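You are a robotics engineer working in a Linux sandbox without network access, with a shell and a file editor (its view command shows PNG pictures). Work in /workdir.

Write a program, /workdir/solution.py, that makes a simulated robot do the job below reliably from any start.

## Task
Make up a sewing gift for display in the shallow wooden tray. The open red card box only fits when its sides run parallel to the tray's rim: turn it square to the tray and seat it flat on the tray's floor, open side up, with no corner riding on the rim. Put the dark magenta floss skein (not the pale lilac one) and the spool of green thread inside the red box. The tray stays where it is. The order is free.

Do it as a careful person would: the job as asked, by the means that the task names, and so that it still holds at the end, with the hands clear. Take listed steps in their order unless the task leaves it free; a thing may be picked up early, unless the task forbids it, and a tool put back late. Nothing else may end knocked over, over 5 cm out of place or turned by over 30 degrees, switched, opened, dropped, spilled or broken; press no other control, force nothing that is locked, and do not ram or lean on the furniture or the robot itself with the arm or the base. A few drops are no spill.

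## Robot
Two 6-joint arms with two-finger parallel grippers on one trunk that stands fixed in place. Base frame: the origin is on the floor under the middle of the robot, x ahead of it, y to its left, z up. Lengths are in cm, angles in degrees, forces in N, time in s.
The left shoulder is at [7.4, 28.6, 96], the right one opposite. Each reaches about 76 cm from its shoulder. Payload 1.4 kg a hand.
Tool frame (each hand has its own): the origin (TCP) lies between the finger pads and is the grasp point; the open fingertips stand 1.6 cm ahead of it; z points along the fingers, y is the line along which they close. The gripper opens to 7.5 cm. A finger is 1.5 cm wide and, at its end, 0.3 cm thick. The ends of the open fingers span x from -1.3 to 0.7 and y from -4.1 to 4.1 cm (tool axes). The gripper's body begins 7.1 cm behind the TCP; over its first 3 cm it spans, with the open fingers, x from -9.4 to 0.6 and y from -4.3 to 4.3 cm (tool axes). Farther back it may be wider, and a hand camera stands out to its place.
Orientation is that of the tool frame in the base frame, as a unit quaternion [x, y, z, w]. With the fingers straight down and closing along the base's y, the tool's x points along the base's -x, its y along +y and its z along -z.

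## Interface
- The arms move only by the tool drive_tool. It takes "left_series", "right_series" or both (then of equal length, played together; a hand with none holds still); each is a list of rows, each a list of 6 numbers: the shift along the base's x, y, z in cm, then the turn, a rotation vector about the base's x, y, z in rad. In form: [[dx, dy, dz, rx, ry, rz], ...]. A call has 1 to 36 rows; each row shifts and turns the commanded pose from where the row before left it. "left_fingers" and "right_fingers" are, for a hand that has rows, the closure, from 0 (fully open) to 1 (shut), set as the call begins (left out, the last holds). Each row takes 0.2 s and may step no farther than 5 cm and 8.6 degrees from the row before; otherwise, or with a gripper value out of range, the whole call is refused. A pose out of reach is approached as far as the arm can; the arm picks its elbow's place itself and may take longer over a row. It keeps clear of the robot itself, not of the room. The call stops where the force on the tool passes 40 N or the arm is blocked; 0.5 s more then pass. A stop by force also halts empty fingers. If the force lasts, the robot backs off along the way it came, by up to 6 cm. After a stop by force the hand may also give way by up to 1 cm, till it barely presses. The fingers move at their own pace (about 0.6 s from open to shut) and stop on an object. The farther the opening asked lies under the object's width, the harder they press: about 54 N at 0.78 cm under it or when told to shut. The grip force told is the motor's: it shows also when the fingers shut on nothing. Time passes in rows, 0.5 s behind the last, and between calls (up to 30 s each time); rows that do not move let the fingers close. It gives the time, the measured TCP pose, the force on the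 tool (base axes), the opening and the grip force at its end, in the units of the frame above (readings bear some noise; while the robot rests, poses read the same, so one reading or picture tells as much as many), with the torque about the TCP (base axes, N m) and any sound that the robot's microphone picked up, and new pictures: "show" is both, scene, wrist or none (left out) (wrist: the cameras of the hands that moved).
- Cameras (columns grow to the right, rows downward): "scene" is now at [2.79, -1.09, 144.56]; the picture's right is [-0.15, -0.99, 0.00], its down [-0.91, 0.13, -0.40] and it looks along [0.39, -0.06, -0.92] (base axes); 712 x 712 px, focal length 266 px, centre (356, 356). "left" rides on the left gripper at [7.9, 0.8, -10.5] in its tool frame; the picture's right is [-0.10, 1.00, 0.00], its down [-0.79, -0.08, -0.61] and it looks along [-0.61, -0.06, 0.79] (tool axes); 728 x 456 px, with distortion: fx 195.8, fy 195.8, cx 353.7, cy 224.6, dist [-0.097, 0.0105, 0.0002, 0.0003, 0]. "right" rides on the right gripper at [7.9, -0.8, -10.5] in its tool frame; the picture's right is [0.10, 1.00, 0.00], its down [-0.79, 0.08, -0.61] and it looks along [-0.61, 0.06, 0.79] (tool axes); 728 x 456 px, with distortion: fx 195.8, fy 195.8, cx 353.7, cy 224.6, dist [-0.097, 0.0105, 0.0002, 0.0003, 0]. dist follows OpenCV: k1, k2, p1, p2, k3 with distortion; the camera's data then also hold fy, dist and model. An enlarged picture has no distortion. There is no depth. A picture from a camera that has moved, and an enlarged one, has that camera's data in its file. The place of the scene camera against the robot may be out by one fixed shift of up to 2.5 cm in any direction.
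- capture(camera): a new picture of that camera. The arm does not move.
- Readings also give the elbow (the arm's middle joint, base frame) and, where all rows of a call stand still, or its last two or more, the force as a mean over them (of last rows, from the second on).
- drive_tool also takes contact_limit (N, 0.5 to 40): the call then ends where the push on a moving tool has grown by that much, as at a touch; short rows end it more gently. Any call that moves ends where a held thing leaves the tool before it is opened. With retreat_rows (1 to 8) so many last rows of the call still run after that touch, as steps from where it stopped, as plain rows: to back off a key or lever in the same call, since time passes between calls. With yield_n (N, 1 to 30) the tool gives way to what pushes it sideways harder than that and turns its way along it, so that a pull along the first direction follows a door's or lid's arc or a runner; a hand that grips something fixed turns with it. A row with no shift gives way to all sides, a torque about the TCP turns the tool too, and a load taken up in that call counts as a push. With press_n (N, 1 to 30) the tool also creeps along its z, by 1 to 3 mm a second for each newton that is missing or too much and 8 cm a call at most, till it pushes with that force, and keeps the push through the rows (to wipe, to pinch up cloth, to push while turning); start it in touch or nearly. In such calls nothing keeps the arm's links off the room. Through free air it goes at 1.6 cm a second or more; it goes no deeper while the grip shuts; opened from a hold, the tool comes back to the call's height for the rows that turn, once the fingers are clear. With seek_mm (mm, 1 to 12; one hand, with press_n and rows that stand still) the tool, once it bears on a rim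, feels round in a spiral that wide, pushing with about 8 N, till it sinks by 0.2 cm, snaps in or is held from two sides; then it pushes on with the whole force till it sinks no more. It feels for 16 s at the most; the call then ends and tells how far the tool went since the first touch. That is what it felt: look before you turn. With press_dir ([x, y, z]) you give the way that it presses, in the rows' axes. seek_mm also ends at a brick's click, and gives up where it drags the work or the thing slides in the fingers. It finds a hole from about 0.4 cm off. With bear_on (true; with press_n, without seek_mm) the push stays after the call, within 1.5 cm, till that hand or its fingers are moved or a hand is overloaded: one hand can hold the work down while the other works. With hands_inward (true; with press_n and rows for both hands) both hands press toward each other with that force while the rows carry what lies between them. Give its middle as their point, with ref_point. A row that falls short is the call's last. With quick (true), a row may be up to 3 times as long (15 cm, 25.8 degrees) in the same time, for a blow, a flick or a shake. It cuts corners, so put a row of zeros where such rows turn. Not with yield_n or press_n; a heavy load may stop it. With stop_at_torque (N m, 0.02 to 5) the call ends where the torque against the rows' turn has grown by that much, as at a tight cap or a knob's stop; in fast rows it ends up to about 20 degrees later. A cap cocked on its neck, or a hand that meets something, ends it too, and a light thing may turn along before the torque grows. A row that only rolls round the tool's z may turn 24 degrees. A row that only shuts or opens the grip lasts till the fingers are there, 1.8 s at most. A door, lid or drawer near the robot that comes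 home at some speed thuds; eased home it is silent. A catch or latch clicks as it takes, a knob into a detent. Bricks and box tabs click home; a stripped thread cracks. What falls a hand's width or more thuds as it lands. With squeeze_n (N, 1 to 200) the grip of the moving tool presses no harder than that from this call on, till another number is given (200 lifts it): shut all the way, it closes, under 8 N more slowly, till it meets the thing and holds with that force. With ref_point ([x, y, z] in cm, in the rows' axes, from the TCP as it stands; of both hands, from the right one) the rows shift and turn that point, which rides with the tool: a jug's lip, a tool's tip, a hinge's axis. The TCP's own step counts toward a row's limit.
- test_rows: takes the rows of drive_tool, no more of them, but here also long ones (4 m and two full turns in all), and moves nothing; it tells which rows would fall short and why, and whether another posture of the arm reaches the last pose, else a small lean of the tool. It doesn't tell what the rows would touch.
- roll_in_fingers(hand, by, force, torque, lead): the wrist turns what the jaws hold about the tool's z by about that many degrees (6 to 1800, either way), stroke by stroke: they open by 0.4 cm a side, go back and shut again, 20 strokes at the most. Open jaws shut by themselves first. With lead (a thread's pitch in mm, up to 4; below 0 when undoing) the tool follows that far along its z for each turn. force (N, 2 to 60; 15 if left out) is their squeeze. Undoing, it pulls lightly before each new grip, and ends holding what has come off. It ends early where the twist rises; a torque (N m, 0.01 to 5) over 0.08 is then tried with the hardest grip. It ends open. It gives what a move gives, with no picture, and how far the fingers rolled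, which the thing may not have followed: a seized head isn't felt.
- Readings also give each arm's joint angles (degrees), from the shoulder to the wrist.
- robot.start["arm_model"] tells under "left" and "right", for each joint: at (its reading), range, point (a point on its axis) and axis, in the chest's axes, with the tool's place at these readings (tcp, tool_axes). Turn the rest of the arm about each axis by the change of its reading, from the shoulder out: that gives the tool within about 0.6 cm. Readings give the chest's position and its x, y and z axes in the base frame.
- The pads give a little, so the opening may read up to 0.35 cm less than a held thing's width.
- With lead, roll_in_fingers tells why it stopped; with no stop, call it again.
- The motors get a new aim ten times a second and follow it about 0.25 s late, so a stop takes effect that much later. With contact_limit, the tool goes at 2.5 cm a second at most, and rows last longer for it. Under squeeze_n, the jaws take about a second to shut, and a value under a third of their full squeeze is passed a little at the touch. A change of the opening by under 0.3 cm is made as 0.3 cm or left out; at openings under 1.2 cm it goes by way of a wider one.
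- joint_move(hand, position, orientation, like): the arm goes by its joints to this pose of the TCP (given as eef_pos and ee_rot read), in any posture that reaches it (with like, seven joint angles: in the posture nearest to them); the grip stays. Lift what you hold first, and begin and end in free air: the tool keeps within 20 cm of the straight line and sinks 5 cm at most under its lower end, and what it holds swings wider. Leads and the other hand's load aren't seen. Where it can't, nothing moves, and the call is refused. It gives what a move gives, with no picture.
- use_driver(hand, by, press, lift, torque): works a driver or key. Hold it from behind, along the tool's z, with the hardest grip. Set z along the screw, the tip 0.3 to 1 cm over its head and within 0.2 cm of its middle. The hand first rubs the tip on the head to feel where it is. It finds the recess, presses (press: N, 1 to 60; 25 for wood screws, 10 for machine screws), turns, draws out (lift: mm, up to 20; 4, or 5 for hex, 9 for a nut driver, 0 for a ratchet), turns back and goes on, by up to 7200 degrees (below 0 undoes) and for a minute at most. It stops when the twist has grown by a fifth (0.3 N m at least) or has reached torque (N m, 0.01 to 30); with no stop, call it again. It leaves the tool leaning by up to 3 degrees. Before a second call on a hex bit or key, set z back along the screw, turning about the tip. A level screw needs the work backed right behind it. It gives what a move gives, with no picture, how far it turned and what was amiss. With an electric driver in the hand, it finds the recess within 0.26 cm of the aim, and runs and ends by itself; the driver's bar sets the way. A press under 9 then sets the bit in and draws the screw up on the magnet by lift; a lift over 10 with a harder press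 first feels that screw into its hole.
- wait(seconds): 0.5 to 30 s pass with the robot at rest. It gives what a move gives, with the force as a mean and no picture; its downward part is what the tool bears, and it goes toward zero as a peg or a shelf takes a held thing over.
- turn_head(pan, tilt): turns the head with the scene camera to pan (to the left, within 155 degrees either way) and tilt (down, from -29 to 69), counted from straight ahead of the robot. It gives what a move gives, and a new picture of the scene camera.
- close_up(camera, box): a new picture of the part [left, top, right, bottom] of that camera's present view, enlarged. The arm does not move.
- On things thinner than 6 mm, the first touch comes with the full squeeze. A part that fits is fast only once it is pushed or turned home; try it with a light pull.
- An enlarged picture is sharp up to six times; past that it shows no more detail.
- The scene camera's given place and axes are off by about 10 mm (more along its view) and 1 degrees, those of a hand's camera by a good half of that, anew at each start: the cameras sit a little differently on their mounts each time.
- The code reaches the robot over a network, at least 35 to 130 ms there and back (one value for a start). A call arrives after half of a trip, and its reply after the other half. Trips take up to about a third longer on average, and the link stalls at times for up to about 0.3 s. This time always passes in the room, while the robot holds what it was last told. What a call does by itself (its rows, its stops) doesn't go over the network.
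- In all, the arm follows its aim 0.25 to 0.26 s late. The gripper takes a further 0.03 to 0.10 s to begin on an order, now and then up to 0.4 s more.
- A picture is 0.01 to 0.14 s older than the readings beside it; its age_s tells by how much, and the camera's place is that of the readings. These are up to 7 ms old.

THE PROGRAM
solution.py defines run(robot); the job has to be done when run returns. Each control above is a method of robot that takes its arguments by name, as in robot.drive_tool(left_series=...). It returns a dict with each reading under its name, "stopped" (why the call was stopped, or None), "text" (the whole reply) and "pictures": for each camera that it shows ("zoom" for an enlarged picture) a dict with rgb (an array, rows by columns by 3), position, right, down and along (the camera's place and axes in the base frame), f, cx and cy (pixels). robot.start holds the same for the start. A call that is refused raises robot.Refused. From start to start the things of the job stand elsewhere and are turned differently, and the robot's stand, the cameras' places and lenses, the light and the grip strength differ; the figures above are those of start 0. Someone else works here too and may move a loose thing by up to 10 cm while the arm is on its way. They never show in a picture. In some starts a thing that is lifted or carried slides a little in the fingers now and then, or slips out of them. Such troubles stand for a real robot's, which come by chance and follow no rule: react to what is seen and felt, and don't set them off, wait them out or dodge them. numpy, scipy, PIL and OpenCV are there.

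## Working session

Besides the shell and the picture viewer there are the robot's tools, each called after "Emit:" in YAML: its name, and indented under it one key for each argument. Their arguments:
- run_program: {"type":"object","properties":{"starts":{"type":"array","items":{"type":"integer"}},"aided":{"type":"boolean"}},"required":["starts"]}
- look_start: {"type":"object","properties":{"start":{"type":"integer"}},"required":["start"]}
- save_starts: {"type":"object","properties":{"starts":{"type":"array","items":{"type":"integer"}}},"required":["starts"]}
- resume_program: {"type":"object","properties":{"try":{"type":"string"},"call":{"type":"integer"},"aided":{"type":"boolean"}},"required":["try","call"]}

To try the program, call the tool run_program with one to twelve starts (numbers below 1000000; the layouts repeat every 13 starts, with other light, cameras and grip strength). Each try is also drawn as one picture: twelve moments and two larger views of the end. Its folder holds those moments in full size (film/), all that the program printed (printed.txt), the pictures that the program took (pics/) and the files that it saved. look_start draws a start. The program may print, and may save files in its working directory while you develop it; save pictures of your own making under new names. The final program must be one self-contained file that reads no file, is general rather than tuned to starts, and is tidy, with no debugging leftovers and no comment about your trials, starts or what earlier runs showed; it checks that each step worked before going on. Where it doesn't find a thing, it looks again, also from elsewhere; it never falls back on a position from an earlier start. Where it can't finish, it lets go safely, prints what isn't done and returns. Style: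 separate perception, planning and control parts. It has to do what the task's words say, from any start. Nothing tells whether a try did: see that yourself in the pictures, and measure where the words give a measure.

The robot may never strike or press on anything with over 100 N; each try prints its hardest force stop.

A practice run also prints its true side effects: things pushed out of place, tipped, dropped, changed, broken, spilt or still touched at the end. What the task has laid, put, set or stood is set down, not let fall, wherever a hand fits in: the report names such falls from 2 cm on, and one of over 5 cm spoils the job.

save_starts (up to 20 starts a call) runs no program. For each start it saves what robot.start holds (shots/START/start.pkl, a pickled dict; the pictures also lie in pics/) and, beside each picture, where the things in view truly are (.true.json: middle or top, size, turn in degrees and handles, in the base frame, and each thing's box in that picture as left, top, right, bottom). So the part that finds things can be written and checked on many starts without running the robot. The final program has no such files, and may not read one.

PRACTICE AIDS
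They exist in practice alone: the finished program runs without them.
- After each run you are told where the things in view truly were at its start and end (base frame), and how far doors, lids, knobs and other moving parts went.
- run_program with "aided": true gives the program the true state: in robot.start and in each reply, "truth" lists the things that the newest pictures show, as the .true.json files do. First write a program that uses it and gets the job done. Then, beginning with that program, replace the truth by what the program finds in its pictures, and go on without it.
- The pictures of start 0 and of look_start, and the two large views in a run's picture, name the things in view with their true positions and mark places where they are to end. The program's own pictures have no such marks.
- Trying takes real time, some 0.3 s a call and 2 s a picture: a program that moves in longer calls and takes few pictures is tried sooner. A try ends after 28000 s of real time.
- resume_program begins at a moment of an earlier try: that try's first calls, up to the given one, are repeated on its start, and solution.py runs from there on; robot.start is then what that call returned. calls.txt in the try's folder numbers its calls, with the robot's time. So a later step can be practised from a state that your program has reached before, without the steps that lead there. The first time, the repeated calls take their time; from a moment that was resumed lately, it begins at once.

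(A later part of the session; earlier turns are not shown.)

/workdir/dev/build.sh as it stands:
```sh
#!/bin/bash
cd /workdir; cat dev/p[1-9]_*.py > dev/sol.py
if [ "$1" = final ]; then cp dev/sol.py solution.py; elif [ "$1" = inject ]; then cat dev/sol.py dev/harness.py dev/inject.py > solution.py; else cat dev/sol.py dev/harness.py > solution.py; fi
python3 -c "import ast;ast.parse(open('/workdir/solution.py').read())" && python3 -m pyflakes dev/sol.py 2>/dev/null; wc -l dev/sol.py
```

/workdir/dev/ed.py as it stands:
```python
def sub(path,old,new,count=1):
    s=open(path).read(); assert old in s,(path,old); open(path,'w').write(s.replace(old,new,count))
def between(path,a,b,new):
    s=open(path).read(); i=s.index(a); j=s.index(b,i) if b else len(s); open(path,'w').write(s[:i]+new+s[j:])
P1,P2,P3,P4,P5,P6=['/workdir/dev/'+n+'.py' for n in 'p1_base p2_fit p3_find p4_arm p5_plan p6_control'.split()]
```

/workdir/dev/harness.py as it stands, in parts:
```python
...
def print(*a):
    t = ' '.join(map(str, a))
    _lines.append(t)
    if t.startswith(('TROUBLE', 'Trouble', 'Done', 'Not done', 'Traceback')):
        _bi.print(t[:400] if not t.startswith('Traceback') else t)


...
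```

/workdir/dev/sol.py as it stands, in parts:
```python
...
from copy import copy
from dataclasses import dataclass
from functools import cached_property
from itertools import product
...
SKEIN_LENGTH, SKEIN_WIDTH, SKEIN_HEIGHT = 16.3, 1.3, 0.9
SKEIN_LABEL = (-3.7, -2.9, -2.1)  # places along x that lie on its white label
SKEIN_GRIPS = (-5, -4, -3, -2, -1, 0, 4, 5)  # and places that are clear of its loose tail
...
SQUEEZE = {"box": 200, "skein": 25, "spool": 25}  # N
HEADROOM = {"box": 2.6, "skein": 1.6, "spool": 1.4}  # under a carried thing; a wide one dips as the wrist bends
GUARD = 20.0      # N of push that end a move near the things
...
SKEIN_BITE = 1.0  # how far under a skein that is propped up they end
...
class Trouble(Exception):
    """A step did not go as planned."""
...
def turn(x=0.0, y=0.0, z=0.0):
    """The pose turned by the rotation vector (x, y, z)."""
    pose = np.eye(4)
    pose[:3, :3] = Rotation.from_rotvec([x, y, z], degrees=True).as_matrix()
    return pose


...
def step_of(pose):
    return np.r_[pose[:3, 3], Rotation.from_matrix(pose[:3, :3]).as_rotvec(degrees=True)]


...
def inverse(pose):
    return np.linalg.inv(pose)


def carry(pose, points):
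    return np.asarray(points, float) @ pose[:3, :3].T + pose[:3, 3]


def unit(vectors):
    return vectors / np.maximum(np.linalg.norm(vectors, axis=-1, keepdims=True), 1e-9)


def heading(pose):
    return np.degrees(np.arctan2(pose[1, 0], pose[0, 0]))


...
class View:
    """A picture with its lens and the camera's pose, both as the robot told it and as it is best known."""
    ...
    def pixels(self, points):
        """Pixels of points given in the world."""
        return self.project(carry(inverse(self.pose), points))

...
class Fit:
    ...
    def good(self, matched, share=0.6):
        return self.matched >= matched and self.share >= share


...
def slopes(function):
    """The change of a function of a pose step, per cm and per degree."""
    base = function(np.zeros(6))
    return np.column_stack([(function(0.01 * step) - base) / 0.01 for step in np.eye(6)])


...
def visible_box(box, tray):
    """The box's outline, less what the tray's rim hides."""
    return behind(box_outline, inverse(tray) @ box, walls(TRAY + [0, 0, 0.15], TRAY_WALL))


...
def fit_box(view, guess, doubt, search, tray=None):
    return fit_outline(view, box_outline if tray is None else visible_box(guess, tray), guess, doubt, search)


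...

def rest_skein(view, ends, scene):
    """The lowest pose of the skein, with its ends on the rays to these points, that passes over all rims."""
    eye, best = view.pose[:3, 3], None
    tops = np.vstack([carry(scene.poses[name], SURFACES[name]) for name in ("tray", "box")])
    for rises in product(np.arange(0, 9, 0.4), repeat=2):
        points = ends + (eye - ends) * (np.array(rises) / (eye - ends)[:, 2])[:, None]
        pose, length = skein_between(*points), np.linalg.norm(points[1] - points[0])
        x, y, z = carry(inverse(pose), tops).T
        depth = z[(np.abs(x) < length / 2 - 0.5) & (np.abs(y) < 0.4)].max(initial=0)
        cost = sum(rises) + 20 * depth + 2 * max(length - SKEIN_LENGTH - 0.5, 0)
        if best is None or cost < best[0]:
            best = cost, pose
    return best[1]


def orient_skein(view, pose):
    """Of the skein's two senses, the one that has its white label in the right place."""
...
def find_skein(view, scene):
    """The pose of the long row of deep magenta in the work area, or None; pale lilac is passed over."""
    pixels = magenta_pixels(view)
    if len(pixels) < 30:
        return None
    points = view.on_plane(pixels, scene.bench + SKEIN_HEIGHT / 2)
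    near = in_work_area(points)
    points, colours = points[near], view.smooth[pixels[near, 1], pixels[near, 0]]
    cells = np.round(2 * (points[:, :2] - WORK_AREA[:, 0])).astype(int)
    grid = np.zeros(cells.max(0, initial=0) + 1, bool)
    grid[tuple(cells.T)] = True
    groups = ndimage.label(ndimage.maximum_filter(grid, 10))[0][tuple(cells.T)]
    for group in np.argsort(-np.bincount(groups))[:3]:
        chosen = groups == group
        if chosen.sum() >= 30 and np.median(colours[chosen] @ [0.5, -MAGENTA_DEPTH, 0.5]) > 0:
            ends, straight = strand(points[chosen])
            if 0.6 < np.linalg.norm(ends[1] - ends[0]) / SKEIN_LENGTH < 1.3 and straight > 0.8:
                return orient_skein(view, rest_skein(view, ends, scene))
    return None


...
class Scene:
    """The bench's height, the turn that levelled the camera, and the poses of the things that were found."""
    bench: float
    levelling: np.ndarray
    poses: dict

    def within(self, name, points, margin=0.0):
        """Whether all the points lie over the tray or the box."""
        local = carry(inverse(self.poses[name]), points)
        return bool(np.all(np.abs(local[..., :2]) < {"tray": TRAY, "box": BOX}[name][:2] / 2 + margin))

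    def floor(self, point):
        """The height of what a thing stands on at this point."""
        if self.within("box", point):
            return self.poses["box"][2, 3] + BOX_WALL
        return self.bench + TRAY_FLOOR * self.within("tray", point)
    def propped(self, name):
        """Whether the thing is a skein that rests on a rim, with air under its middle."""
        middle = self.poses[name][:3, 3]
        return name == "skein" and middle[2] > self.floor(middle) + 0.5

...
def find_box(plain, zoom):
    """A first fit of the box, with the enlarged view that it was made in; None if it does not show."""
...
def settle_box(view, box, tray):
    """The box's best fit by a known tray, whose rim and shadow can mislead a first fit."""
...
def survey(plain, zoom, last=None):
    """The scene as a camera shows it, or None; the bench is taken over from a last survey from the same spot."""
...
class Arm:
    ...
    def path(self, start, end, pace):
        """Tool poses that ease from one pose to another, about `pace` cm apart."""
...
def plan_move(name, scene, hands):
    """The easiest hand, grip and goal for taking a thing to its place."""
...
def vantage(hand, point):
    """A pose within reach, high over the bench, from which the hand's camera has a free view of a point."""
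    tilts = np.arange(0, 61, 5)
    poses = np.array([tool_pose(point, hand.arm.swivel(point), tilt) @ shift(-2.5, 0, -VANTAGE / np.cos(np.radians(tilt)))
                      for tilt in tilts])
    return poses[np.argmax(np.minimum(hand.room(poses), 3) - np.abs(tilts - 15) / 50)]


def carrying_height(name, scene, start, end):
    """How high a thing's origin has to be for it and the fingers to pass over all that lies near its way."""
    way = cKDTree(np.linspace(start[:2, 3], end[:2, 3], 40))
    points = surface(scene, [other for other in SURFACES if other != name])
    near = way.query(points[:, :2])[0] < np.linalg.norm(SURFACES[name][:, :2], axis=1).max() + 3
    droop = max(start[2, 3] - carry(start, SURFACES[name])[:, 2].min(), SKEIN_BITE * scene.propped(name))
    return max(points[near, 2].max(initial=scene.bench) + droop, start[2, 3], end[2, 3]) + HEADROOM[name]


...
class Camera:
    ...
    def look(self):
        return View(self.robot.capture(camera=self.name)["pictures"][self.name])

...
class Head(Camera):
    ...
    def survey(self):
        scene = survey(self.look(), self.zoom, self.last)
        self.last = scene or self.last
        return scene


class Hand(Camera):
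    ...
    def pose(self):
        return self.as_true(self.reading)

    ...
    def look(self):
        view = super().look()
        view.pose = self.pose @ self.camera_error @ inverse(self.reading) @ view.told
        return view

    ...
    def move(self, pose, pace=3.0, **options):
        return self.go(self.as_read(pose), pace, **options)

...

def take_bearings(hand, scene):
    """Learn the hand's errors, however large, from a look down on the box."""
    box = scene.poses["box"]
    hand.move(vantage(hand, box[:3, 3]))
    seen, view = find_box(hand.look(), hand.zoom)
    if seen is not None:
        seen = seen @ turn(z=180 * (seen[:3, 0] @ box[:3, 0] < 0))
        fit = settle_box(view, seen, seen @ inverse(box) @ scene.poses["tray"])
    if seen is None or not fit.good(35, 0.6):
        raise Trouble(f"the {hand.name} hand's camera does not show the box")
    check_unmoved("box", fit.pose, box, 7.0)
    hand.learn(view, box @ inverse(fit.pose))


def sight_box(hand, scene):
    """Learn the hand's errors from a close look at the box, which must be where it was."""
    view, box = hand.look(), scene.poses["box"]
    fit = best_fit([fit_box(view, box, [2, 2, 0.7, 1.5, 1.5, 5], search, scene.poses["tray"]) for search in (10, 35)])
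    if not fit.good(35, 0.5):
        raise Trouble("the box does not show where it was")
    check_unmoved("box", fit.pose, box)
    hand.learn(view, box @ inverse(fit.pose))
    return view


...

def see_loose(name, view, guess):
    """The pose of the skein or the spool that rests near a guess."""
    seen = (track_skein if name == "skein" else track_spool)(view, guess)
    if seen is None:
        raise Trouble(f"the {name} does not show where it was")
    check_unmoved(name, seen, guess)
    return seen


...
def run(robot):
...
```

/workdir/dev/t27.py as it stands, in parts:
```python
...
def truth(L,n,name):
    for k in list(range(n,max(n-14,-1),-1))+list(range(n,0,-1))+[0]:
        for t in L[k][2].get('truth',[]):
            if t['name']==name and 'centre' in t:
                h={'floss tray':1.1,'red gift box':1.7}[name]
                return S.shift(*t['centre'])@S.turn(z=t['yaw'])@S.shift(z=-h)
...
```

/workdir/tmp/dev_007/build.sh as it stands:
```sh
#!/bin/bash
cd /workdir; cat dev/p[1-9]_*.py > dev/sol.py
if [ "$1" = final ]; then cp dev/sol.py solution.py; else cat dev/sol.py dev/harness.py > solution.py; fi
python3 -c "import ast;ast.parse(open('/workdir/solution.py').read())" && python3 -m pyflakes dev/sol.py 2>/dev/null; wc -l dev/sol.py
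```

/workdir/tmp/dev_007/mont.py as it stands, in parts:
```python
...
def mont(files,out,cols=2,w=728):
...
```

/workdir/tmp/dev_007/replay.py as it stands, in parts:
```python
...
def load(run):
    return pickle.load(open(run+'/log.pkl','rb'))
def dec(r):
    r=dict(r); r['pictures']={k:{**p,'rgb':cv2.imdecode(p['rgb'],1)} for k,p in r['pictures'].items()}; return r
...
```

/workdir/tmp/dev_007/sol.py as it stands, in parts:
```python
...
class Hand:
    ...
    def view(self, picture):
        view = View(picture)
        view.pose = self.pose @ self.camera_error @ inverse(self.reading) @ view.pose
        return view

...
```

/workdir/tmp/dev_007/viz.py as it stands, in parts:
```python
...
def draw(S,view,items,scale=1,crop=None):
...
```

View /workdir/tmp/a.png

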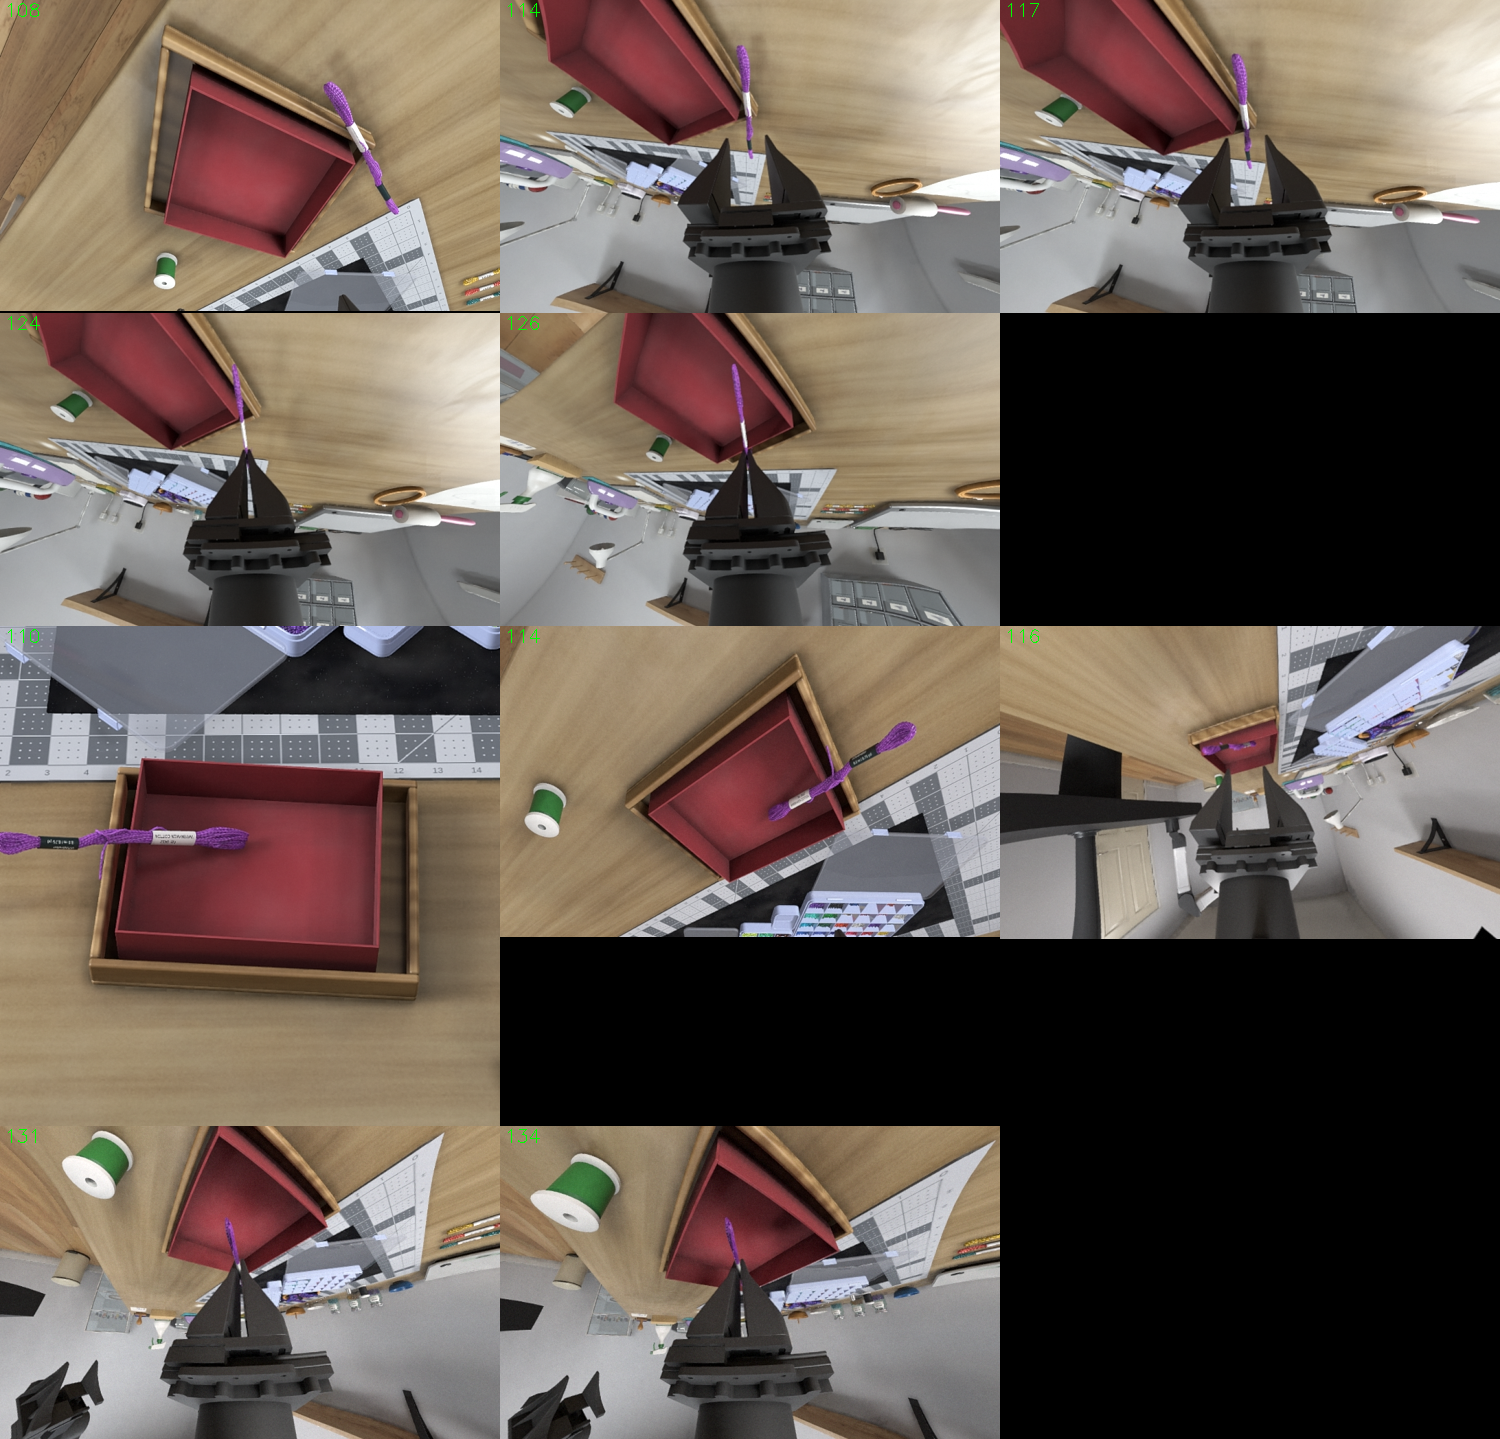

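```bash
cd /workdir; cat > dev/t32.py <<'E'
import sys,pickle,numpy as np
sys.path.insert(0,'/workdir/dev')
from replay import *
import sol as S
from t27 import truth
L=load('runs/017_start93'); ims=[]
box,tray=truth(L,131,'red gift box'),truth(L,131,'floss tray')
corr=np.eye(4)
for n in (131,134):
    v=S.View(dec(L[n][2])['pictures']['left']); v.pose=corr@v.pose
    box=truth(L,n,'red gift box'); print(S.step_of(box))
    for search in (10,35):
        f=S.fit_box(v,box,[2,2,0.7 if n==134 else 2,1.5 if n==134 else 4,1.5 if n==134 else 4,5],search,tray); print(n,search,f.matched,f.share,S.step_of(S.inverse(box)@f.pose))
        ims.append(draw(S,v,[(S.visible_box(f.pose,tray),f.pose,(0,255,0))],4,20))
    corr=box@S.inverse(f.pose)@corr
mont(ims,'tmp/a.png',2,650)
E
python3 dev/t32.py; python3 dev/audit.py 010 011 012 2>&1 | cut -c1-150 | tail -40
```

```text
[53.2  4.3 76.4  0.   0.  89. ]
131 10 68 0.8947368421052632 [-0.13  1.07  0.48 -0.77  2.12  3.17]
131 35 66 0.868421052631579 [-0.13  1.07  0.48 -0.78  2.13  3.16]
[53.2  4.3 76.4  0.   0.  89. ]
134 10 34 0.7391304347826086 [ 0.43 -0.08 -0.16  0.08  0.27 -0.47]
134 35 33 0.717391304347826 [ 0.43 -0.09 -0.16  0.08  0.29 -0.51]
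010_start28 maxF 11 #79   magenta floss skein moved [-0.5 -6.3  0. ] y58.0 t1 | #82 Trouble with the skein: the skein does not show where it was. Look
010_start29 maxF 11 
010_start30 maxF 16 #37   red gift box moved [7.8 6.  0. ] y37.0 t0 | #40 Trouble with the box: the box does not show where it was. Looking again. | #
010_start31 maxF 11 #35   red gift box moved [-0.4 -7.2  0. ] y22.0 t0 | #39 Trouble with the box: the box does not show where it was. Looking again.
010_start32 maxF 10 
010_start33 maxF 10 
010_start34 maxF 9 
010_start35 maxF 11 #35   red gift box moved [-0.3 -9.8  0. ] y-154.0 t0 | #40 Trouble with the box: the box does not show where it was. Looking again
010_start36 maxF 12 
010_start37 maxF 13 
010_start38 maxF 14 #35   red gift box moved [-1.5  5.4  0. ] y-106.0 t0 | #39 Trouble with the box: the box is no longer where it was. Looking again.
010_start39 maxF 11 #110   thread spool moved [-5.1  7.1  0. ] y51.0 t0 | #114 Trouble with the spool: the spool does not show where it was. Looking a
```

View /workdir/tmp/a.png

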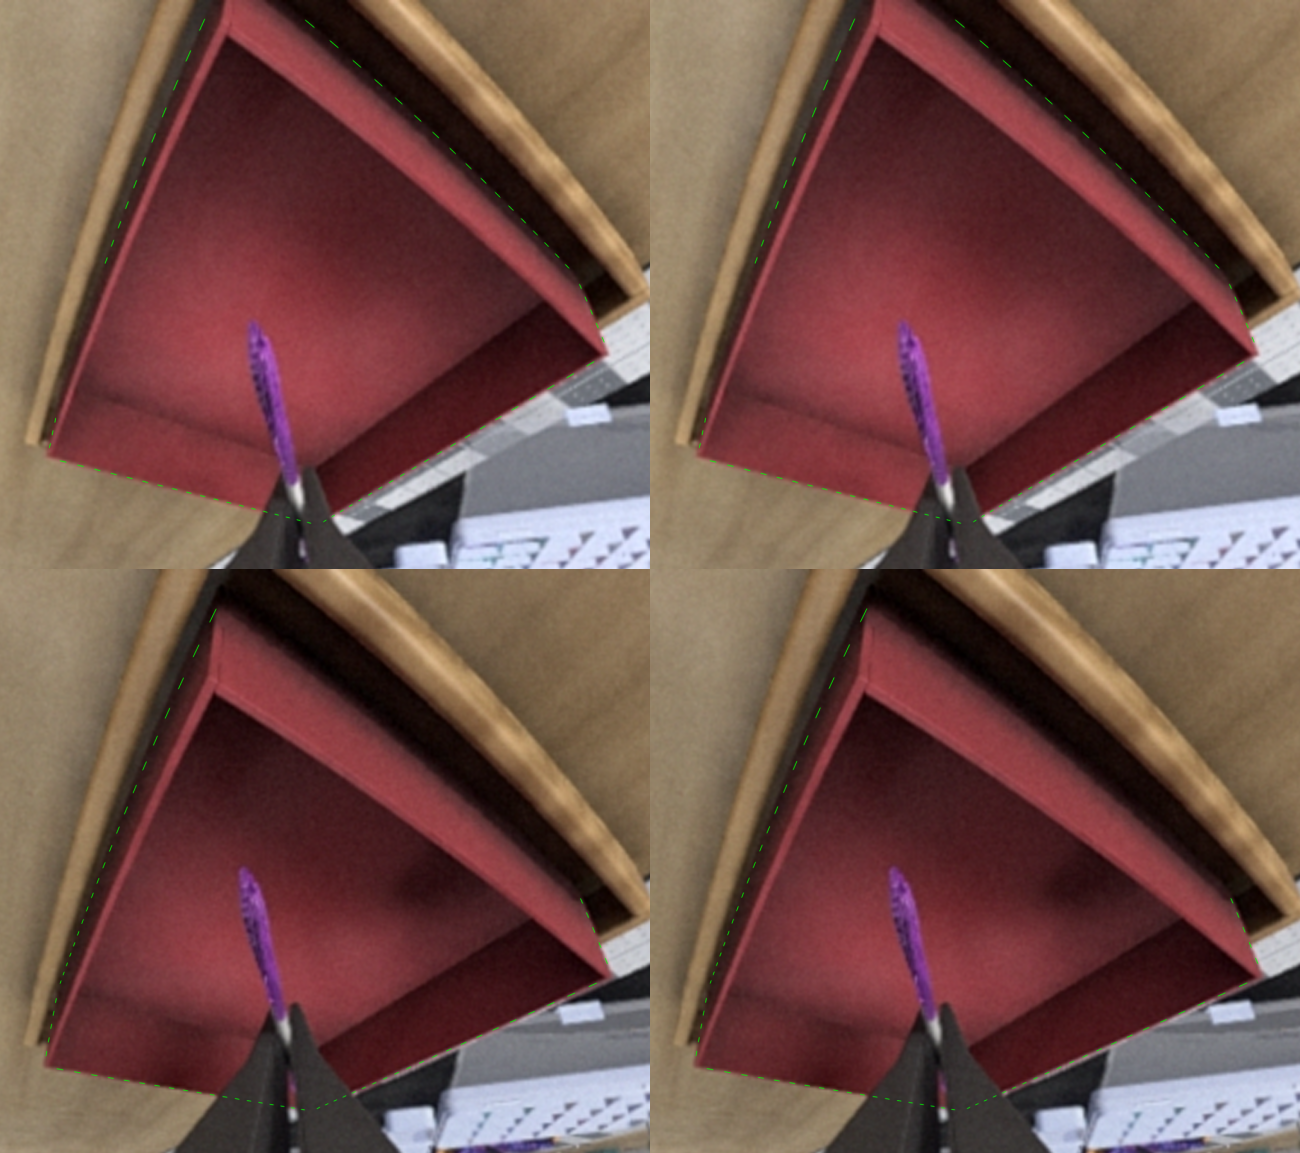

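```bash
cd /workdir; PYTHONPATH=dev python3 - <<'E'
from ed import *
sub(P1,'from dataclasses import dataclass\n','from dataclasses import dataclass, field\n')
sub(P1,'SKEIN_LABEL = ','SKEIN_TAIL = 2.2  # how far its loose tail hangs down if it rolls over in the fingers\nSKEIN_LABEL = ')
sub(P1,'"skein": 1.6, "spool": 1.4}','"skein": 0.9, "spool": 1.4}')
sub(P3,'''def rest_skein(view, ends, scene):
    """The lowest pose of the skein, with its ends on the rays to these points, that passes over all rims."""
    eye, best = view.pose[:3, 3], None
''','''def rest_skein(scene):
    """The lowest pose of the skein that passes over all rims and has its ends where they were sighted."""
    (eye, ends), best = scene.sightings[0], None
''')
sub(P3,'''        cost = sum(rises) + 20 * depth + 2 * max(length - SKEIN_LENGTH - 0.5, 0)
''','''        astray = sum(np.linalg.norm(np.cross(points[:, None] - other, unit(seen - other)), axis=2).min(1).sum()
                     for other, seen in scene.sightings[1:])
        cost = sum(rises) + 20 * depth + 4 * astray + 2 * max(length - SKEIN_LENGTH - 0.5, 0)
''')
sub(P3,'''SKEIN_LENGTH < 1.3 and straight > 0.8:
                return orient_skein(view, rest_skein(view, ends, scene))
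''','''SKEIN_LENGTH < 1.5 and straight > 0.8:
                scene.sightings.append((view.pose[:3, 3], ends))
                return orient_skein(view, rest_skein(scene))
''')
sub(P3,'''    poses: dict

''','''    poses: dict
    sightings: list = field(default_factory=list)  # of the skein: an eye, and points in line with the two ends

''')
sub(P5,'''for it and the fingers to pass over''','''for it to pass over''')
sub(P5,'''.min(), SKEIN_BITE * scene.propped(name))''','''.min(), SKEIN_TAIL * (name == "skein"))''')
sub(P6,'''    if not fit.good(35, 0.5):
        raise Trouble("the box does not show where it was")''','''    if not (fit.good(35, 0.5) or fit.good(22, 0.65)):
        raise Trouble("the box does not show where it was")''')
sub(P6,'''def see_loose(name, view, guess):''','''def sight_skein(hand, scene):
    """Take a second view of a skein that is propped up, since one does not tell which way it slopes."""
    hand.move(vantage(hand, scene.poses["skein"][:3, 3]))
    seen = find_skein(hand.look(), scene)
    if seen is not None:
        scene.poses["skein"] = seen


def see_loose(name, view, guess):''')
sub(P6,'''        take_bearings(hand, scene)
        plan = plan_move(name, scene, [hand])
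''','''        take_bearings(hand, scene)
        if scene.propped(name):
            sight_skein(hand, scene)
        plan = plan_move(name, scene, [hand])
''')
E
dev/build.sh; cat > dev/t31.py <<'E'
import sys,pickle,glob,numpy as np
sys.path.insert(0,'/workdir/dev')
from replay import *
import sol as S
def go(run):
    L=load(run); 
    def zoomer(n):
        k=[n]
        def zoom(plain,point,reach):
            k[0]+=1; v=S.View(dec(L[k[0]][2])['pictures']['zoom']); v.pose=plain.pose@S.inverse(plain.told)@v.told; return v
        return zoom
    def surv(n,last):
        return S.survey(S.View(dec(L[n][2])['pictures']['scene']),zoomer(n),last)
    caps=[n for n,l in enumerate(L) if l[0]=='capture' and l[1]['camera']=='scene']
    first=None
    for n in caps:
        t=[t for t in L[n][2]['truth'] if t['name']=='magenta floss skein']
        if not t or t[0]['centre'][2]<77.5: continue
        t=t[0]; first=first or surv(caps[0],None)
        s=surv(n,first); b=[t for t in L[n][2]['truth'] if t['name']=='red gift box'][0]
        off=np.array(b['centre'])-S.carry(s.poses['box'],[0,0,1.75])
        def tell(p): return '%s slope %.0f head %.0f'%(S.carry(p,[0,0,.45])+off,np.degrees(np.arcsin(p[2,0])),S.heading(p)) if p is not None else None
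        a=tell(s.poses['skein'])
        m=next(m for m in range(n+1,len(L)) if L[m][0]=='capture')
        v=S.View(dec(L[m][2])['pictures'][L[m][1]['camera']]); seen,z=S.find_box(v,zoomer(m)); box=s.poses['box']
        seen=seen@S.turn(z=180*(seen[:3,0]@box[:3,0]<0)); f=S.settle_box(z,seen,seen@S.inverse(box)@s.poses['tray'])
        v.pose=box@S.inverse(f.pose)@v.pose
        print(run[5:],n,a,'->',tell(S.find_skein(v,s)),'true',t['centre'],t['tilt'],v.pixels(s.sightings[-1][1]).round().tolist()); break
for r in sorted(glob.glob('runs/01[3457]_*')):
    if 'skein' in open(r+'/printed.txt').readline(): go(r)
E
python3 dev/t31.py
```

```text
1641 dev/sol.py
013_start66 100 [44.86 19.27 80.35] slope 0 head 20 -> [44.91 19.29 80.35] slope -3 head 20 true [44.7, 19.5, 80.3] 62 [[346.0, 73.0], [433.0, 143.0]]
013_start72 95 [52.66 13.45 77.52] slope -8 head 128 -> [52.5  13.43 77.72] slope -10 head 127 true [52.1, 13.4, 77.9] 10 [[455.0, 14.0], [410.0, 109.0]]
014_start66 97 [46.33 16.14 79.15] slope 22 head 25 -> [46.08 16.05 79.75] slope 13 head 25 true [46.1, 15.7, 78.7] 143 [[332.0, 92.0], [419.0, 157.0]]
014_start75 99 [50.69 16.27 76.71] slope -4 head 161 -> [50.53 16.23 76.91] slope -6 head 160 true [49.8, 16.1, 77.8] 20 [[420.0, 24.0], [415.0, 121.0]]
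014_start76 96 [51.42 10.66 79.81] slope 22 head 134 -> [51.25 10.68 80.01] slope 19 head 131 true [51.1, 10.3, 79.8] 80 [[422.0, 37.0], [361.0, 133.0]]
014_start77 100 [52.14 13.2  77.76] slope -10 head 102 -> [52.14 13.2  77.76] slope -10 head 102 true [51.7, 13.1, 78.0] 10 [[497.0, -1.0], [396.0, 103.0]]
014_start81 122 [59.72  9.84 79.  ] slope -22 head 133 -> [59.63  9.77 79.2 ] slope -17 head 136 true [59.4, 10.1, 79.1] 23 [[439.0, 22.0], [398.0, 144.0]]
015_start82 99 [55.91  7.58 78.97] slope 15 head 150 -> [55.74  7.57 79.17] slope 14 head 149 true [55.9, 7.4, 79.2] 21 [[376.0, 39.0], [368.0, 141.0]]
015_start84 102 [45.08 11.86 78.51] slope -15 head -68 -> [44.83 11.82 78.91] slope -13 head -70 true [44.8, 11.8, 78.9] 20 [[401.0, 85.0], [330.0, 159.0]]
015_start86 96 [54.17  7.93 79.73] slope 22 head -46 -> [53.83  7.91 80.13] slope 25 head -48 true [53.8, 7.7, 79.5] 132 [[413.0, 17.0], [385.0, 152.0]]
015_start87 123 [56.76 13.41 78.44] slope -1 head 3 -> [56.81 13.42 78.44] slope -4 head 4 true [56.7, 13.4, 78.2] 126 [[399.0, 63.0], [442.0, 141.0]]
017_start86 97 [54.26  8.29 79.55] slope 23 head -48 -> [54.18  8.22 79.75] slope 19 head -45 true [54.2, 8.4, 79.5] 97 [[416.0, 19.0], [388.0, 148.0]]
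017_start87 103 [57.09 13.69 78.46] slope -1 head 4 -> [57.14 13.69 78.46] slope -4 head 5 true [57.0, 13.7, 78.2] 126 [[401.0, 62.0], [446.0, 140.0]]
017_start89 119 [50.39 17.5  77.64] slope -10 head 139 -> [50.39 17.5  77.64] slope -10 head 139 true [49.6, 17.4, 78.6] 19 [[445.0, 9.0], [407.0, 114.0]]
017_start90 109 [54.07  7.89 80.03] slope -18 head 77 -> [53.63  7.17 80.63] slope 23 head 111 true [53.5, 6.9, 80.3] 67 [[365.0, 133.0], [446.0, 87.0]]
017_start92 98 [46.26 15.6  79.07] slope 22 head 27 -> [46.05 15.56 79.67] slope 10 head 26 true [46.1, 15.3, 78.6] 164 [[329.0, 88.0], [420.0, 156.0]]
017_start93 114 [52.95  7.65 78.73] slope -17 head -44 -> [52.5   7.58 79.33] slope -16 head -45 true [52.9, 7.6, 79.1] 33 [[388.0, 47.0], [352.0, 141.0]]
```

```bash
cd /workdir; PYTHONPATH=dev python3 - <<'E'
from ed import *
sub(P3,'''        astray = sum(np.linalg.norm(np.cross(points[:, None] - other, unit(seen - other)), axis=2).min(1).sum()
                     for other, seen in scene.sightings[1:])
        cost = sum(rises) + 20 * depth + 4 * astray + 2 * max(length - SKEIN_LENGTH - 0.5, 0)
''','''        astray = sum(np.abs((points - other) @ unit(np.cross(*(seen - other)))).sum() for other, seen in others)
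        cost = sum(rises) + 20 * depth + 3 * astray + 2 * max(length - SKEIN_LENGTH - 0.5, 0)
''')
sub(P3,'''    (eye, ends), best = scene.sightings[0], None
''','''    ((eye, ends), *others), best = scene.sightings, None
''')
sub(P3,'that passes over all rims and has its ends where they were sighted."""','that passes over all rims and lies in line with its sightings."""')
E
dev/build.sh; python3 dev/t31.py
```

```text
1640 dev/sol.py
013_start66 100 [44.86 19.27 80.35] slope 0 head 20 -> [44.91 19.29 80.35] slope -3 head 20 true [44.7, 19.5, 80.3] 62 [[346.0, 73.0], [433.0, 143.0]]
013_start72 95 [52.66 13.45 77.52] slope -8 head 128 -> [52.5  13.43 77.72] slope -10 head 127 true [52.1, 13.4, 77.9] 10 [[455.0, 14.0], [410.0, 109.0]]
014_start66 97 [46.33 16.14 79.15] slope 22 head 25 -> [46.28 16.12 79.35] slope 17 head 25 true [46.1, 15.7, 78.7] 143 [[332.0, 92.0], [419.0, 157.0]]
014_start75 99 [50.69 16.27 76.71] slope -4 head 161 -> [50.69 16.27 76.71] slope -4 head 161 true [49.8, 16.1, 77.8] 20 [[420.0, 24.0], [415.0, 121.0]]
014_start76 96 [51.42 10.66 79.81] slope 22 head 134 -> [51.25 10.68 80.01] slope 19 head 131 true [51.1, 10.3, 79.8] 80 [[422.0, 37.0], [361.0, 133.0]]
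014_start77 100 [52.14 13.2  77.76] slope -10 head 102 -> [52.14 13.2  77.76] slope -10 head 102 true [51.7, 13.1, 78.0] 10 [[497.0, -1.0], [396.0, 103.0]]
014_start81 122 [59.72  9.84 79.  ] slope -22 head 133 -> [59.72  9.84 79.  ] slope -22 head 133 true [59.4, 10.1, 79.1] 23 [[439.0, 22.0], [398.0, 144.0]]
015_start82 99 [55.91  7.58 78.97] slope 15 head 150 -> [55.56  7.55 79.37] slope 13 head 148 true [55.9, 7.4, 79.2] 21 [[376.0, 39.0], [368.0, 141.0]]
015_start84 102 [45.08 11.86 78.51] slope -15 head -68 -> [45.08 11.86 78.51] slope -15 head -68 true [44.8, 11.8, 78.9] 20 [[401.0, 85.0], [330.0, 159.0]]
015_start86 96 [54.17  7.93 79.73] slope 22 head -46 -> [54.12  7.96 79.73] slope 25 head -48 true [53.8, 7.7, 79.5] 132 [[413.0, 17.0], [385.0, 152.0]]
015_start87 123 [56.76 13.41 78.44] slope -1 head 3 -> [56.76 13.41 78.44] slope -1 head 3 true [56.7, 13.4, 78.2] 126 [[399.0, 63.0], [442.0, 141.0]]
017_start86 97 [54.26  8.29 79.55] slope 23 head -48 -> [54.26  8.29 79.55] slope 23 head -48 true [54.2, 8.4, 79.5] 97 [[416.0, 19.0], [388.0, 148.0]]
017_start87 103 [57.09 13.69 78.46] slope -1 head 4 -> [57.09 13.69 78.46] slope -1 head 4 true [57.0, 13.7, 78.2] 126 [[401.0, 62.0], [446.0, 140.0]]
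017_start89 119 [50.39 17.5  77.64] slope -10 head 139 -> [50.39 17.5  77.64] slope -10 head 139 true [49.6, 17.4, 78.6] 19 [[445.0, 9.0], [407.0, 114.0]]
017_start90 109 [54.07  7.89 80.03] slope -18 head 77 -> [54.07  7.89 80.03] slope -18 head 77 true [53.5, 6.9, 80.3] 67 [[365.0, 133.0], [446.0, 87.0]]
017_start92 98 [46.26 15.6  79.07] slope 22 head 27 -> [46.21 15.59 79.27] slope 17 head 27 true [46.1, 15.3, 78.6] 164 [[329.0, 88.0], [420.0, 156.0]]
017_start93 114 [52.95  7.65 78.73] slope -17 head -44 -> [52.19  7.56 79.73] slope -13 head -47 true [52.9, 7.6, 79.1] 33 [[388.0, 47.0], [352.0, 141.0]]
```

```bash
cd /workdir; PYTHONPATH=dev python3 - <<'E'
from ed import *
sub(P3,'''        astray = sum(np.abs((points - other) @ unit(np.cross(*(seen - other)))).sum() for other, seen in others)
        cost = sum(rises) + 20 * depth + 3 * astray + 2 * max(length - SKEIN_LENGTH - 0.5, 0)
''','''        misses = [np.linalg.norm(np.cross(point - other, unit(seen - other)), axis=1).min()
                  for point, (other, seen) in product(points, others)]
        cost = sum(rises) + 20 * depth + 1.5 * np.sum(np.square(misses)) + 2 * max(length - SKEIN_LENGTH - 0.5, 0)
''')
E
dev/build.sh; python3 dev/t31.py | cut -c1-130
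```

```text
1641 dev/sol.py
013_start66 100 [44.86 19.27 80.35] slope 0 head 20 -> [44.91 19.29 80.35] slope -3 head 20 true [44.7, 19.5, 80.3] 62 [[346.0, 73
013_start72 95 [52.66 13.45 77.52] slope -8 head 128 -> [52.66 13.45 77.52] slope -8 head 128 true [52.1, 13.4, 77.9] 10 [[455.0, 
014_start66 97 [46.33 16.14 79.15] slope 22 head 25 -> [46.28 16.12 79.35] slope 17 head 25 true [46.1, 15.7, 78.7] 143 [[332.0, 9
014_start75 99 [50.69 16.27 76.71] slope -4 head 161 -> [50.69 16.27 76.71] slope -4 head 161 true [49.8, 16.1, 77.8] 20 [[420.0, 
014_start76 96 [51.42 10.66 79.81] slope 22 head 134 -> [51.25 10.68 80.01] slope 19 head 131 true [51.1, 10.3, 79.8] 80 [[422.0, 
014_start77 100 [52.14 13.2  77.76] slope -10 head 102 -> [52.14 13.2  77.76] slope -10 head 102 true [51.7, 13.1, 78.0] 10 [[497.
014_start81 122 [59.72  9.84 79.  ] slope -22 head 133 -> [59.72  9.84 79.  ] slope -22 head 133 true [59.4, 10.1, 79.1] 23 [[439.
015_start82 99 [55.91  7.58 78.97] slope 15 head 150 -> [55.91  7.58 78.97] slope 15 head 150 true [55.9, 7.4, 79.2] 21 [[376.0, 3
015_start84 102 [45.08 11.86 78.51] slope -15 head -68 -> [45.08 11.86 78.51] slope -15 head -68 true [44.8, 11.8, 78.9] 20 [[401.
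015_start86 96 [54.17  7.93 79.73] slope 22 head -46 -> [54.12  7.96 79.73] slope 25 head -48 true [53.8, 7.7, 79.5] 132 [[413.0, 
015_start87 123 [56.76 13.41 78.44] slope -1 head 3 -> [56.76 13.41 78.44] slope -1 head 3 true [56.7, 13.4, 78.2] 126 [[399.0, 63
017_start86 97 [54.26  8.29 79.55] slope 23 head -48 -> [54.26  8.29 79.55] slope 23 head -48 true [54.2, 8.4, 79.5] 97 [[416.0, 1
017_start87 103 [57.09 13.69 78.46] slope -1 head 4 -> [57.09 13.69 78.46] slope -1 head 4 true [57.0, 13.7, 78.2] 126 [[401.0, 62
017_start89 119 [50.39 17.5  77.64] slope -10 head 139 -> [50.39 17.5  77.64] slope -10 head 139 true [49.6, 17.4, 78.6] 19 [[445.
017_start90 109 [54.07  7.89 80.03] slope -18 head 77 -> [53.63  7.17 80.63] slope 23 head 111 true [53.5, 6.9, 80.3] 67 [[365.0, 
017_start92 98 [46.26 15.6  79.07] slope 22 head 27 -> [46.21 15.59 79.27] slope 17 head 27 true [46.1, 15.3, 78.6] 164 [[329.0, 8
017_start93 114 [52.95  7.65 78.73] slope -17 head -44 -> [52.95  7.65 78.73] slope -17 head -44 true [52.9, 7.6, 79.1] 33 [[388.0
```

```bash
cd /workdir; sed -i "s/^_NAMES, _PART = .*/_NAMES, _PART = ['skein', 'skein', 'skein', 'skein'], (0.55, 0.85)/" dev/inject.py; dev/build.sh inject
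```

```text
1641 dev/sol.py
```

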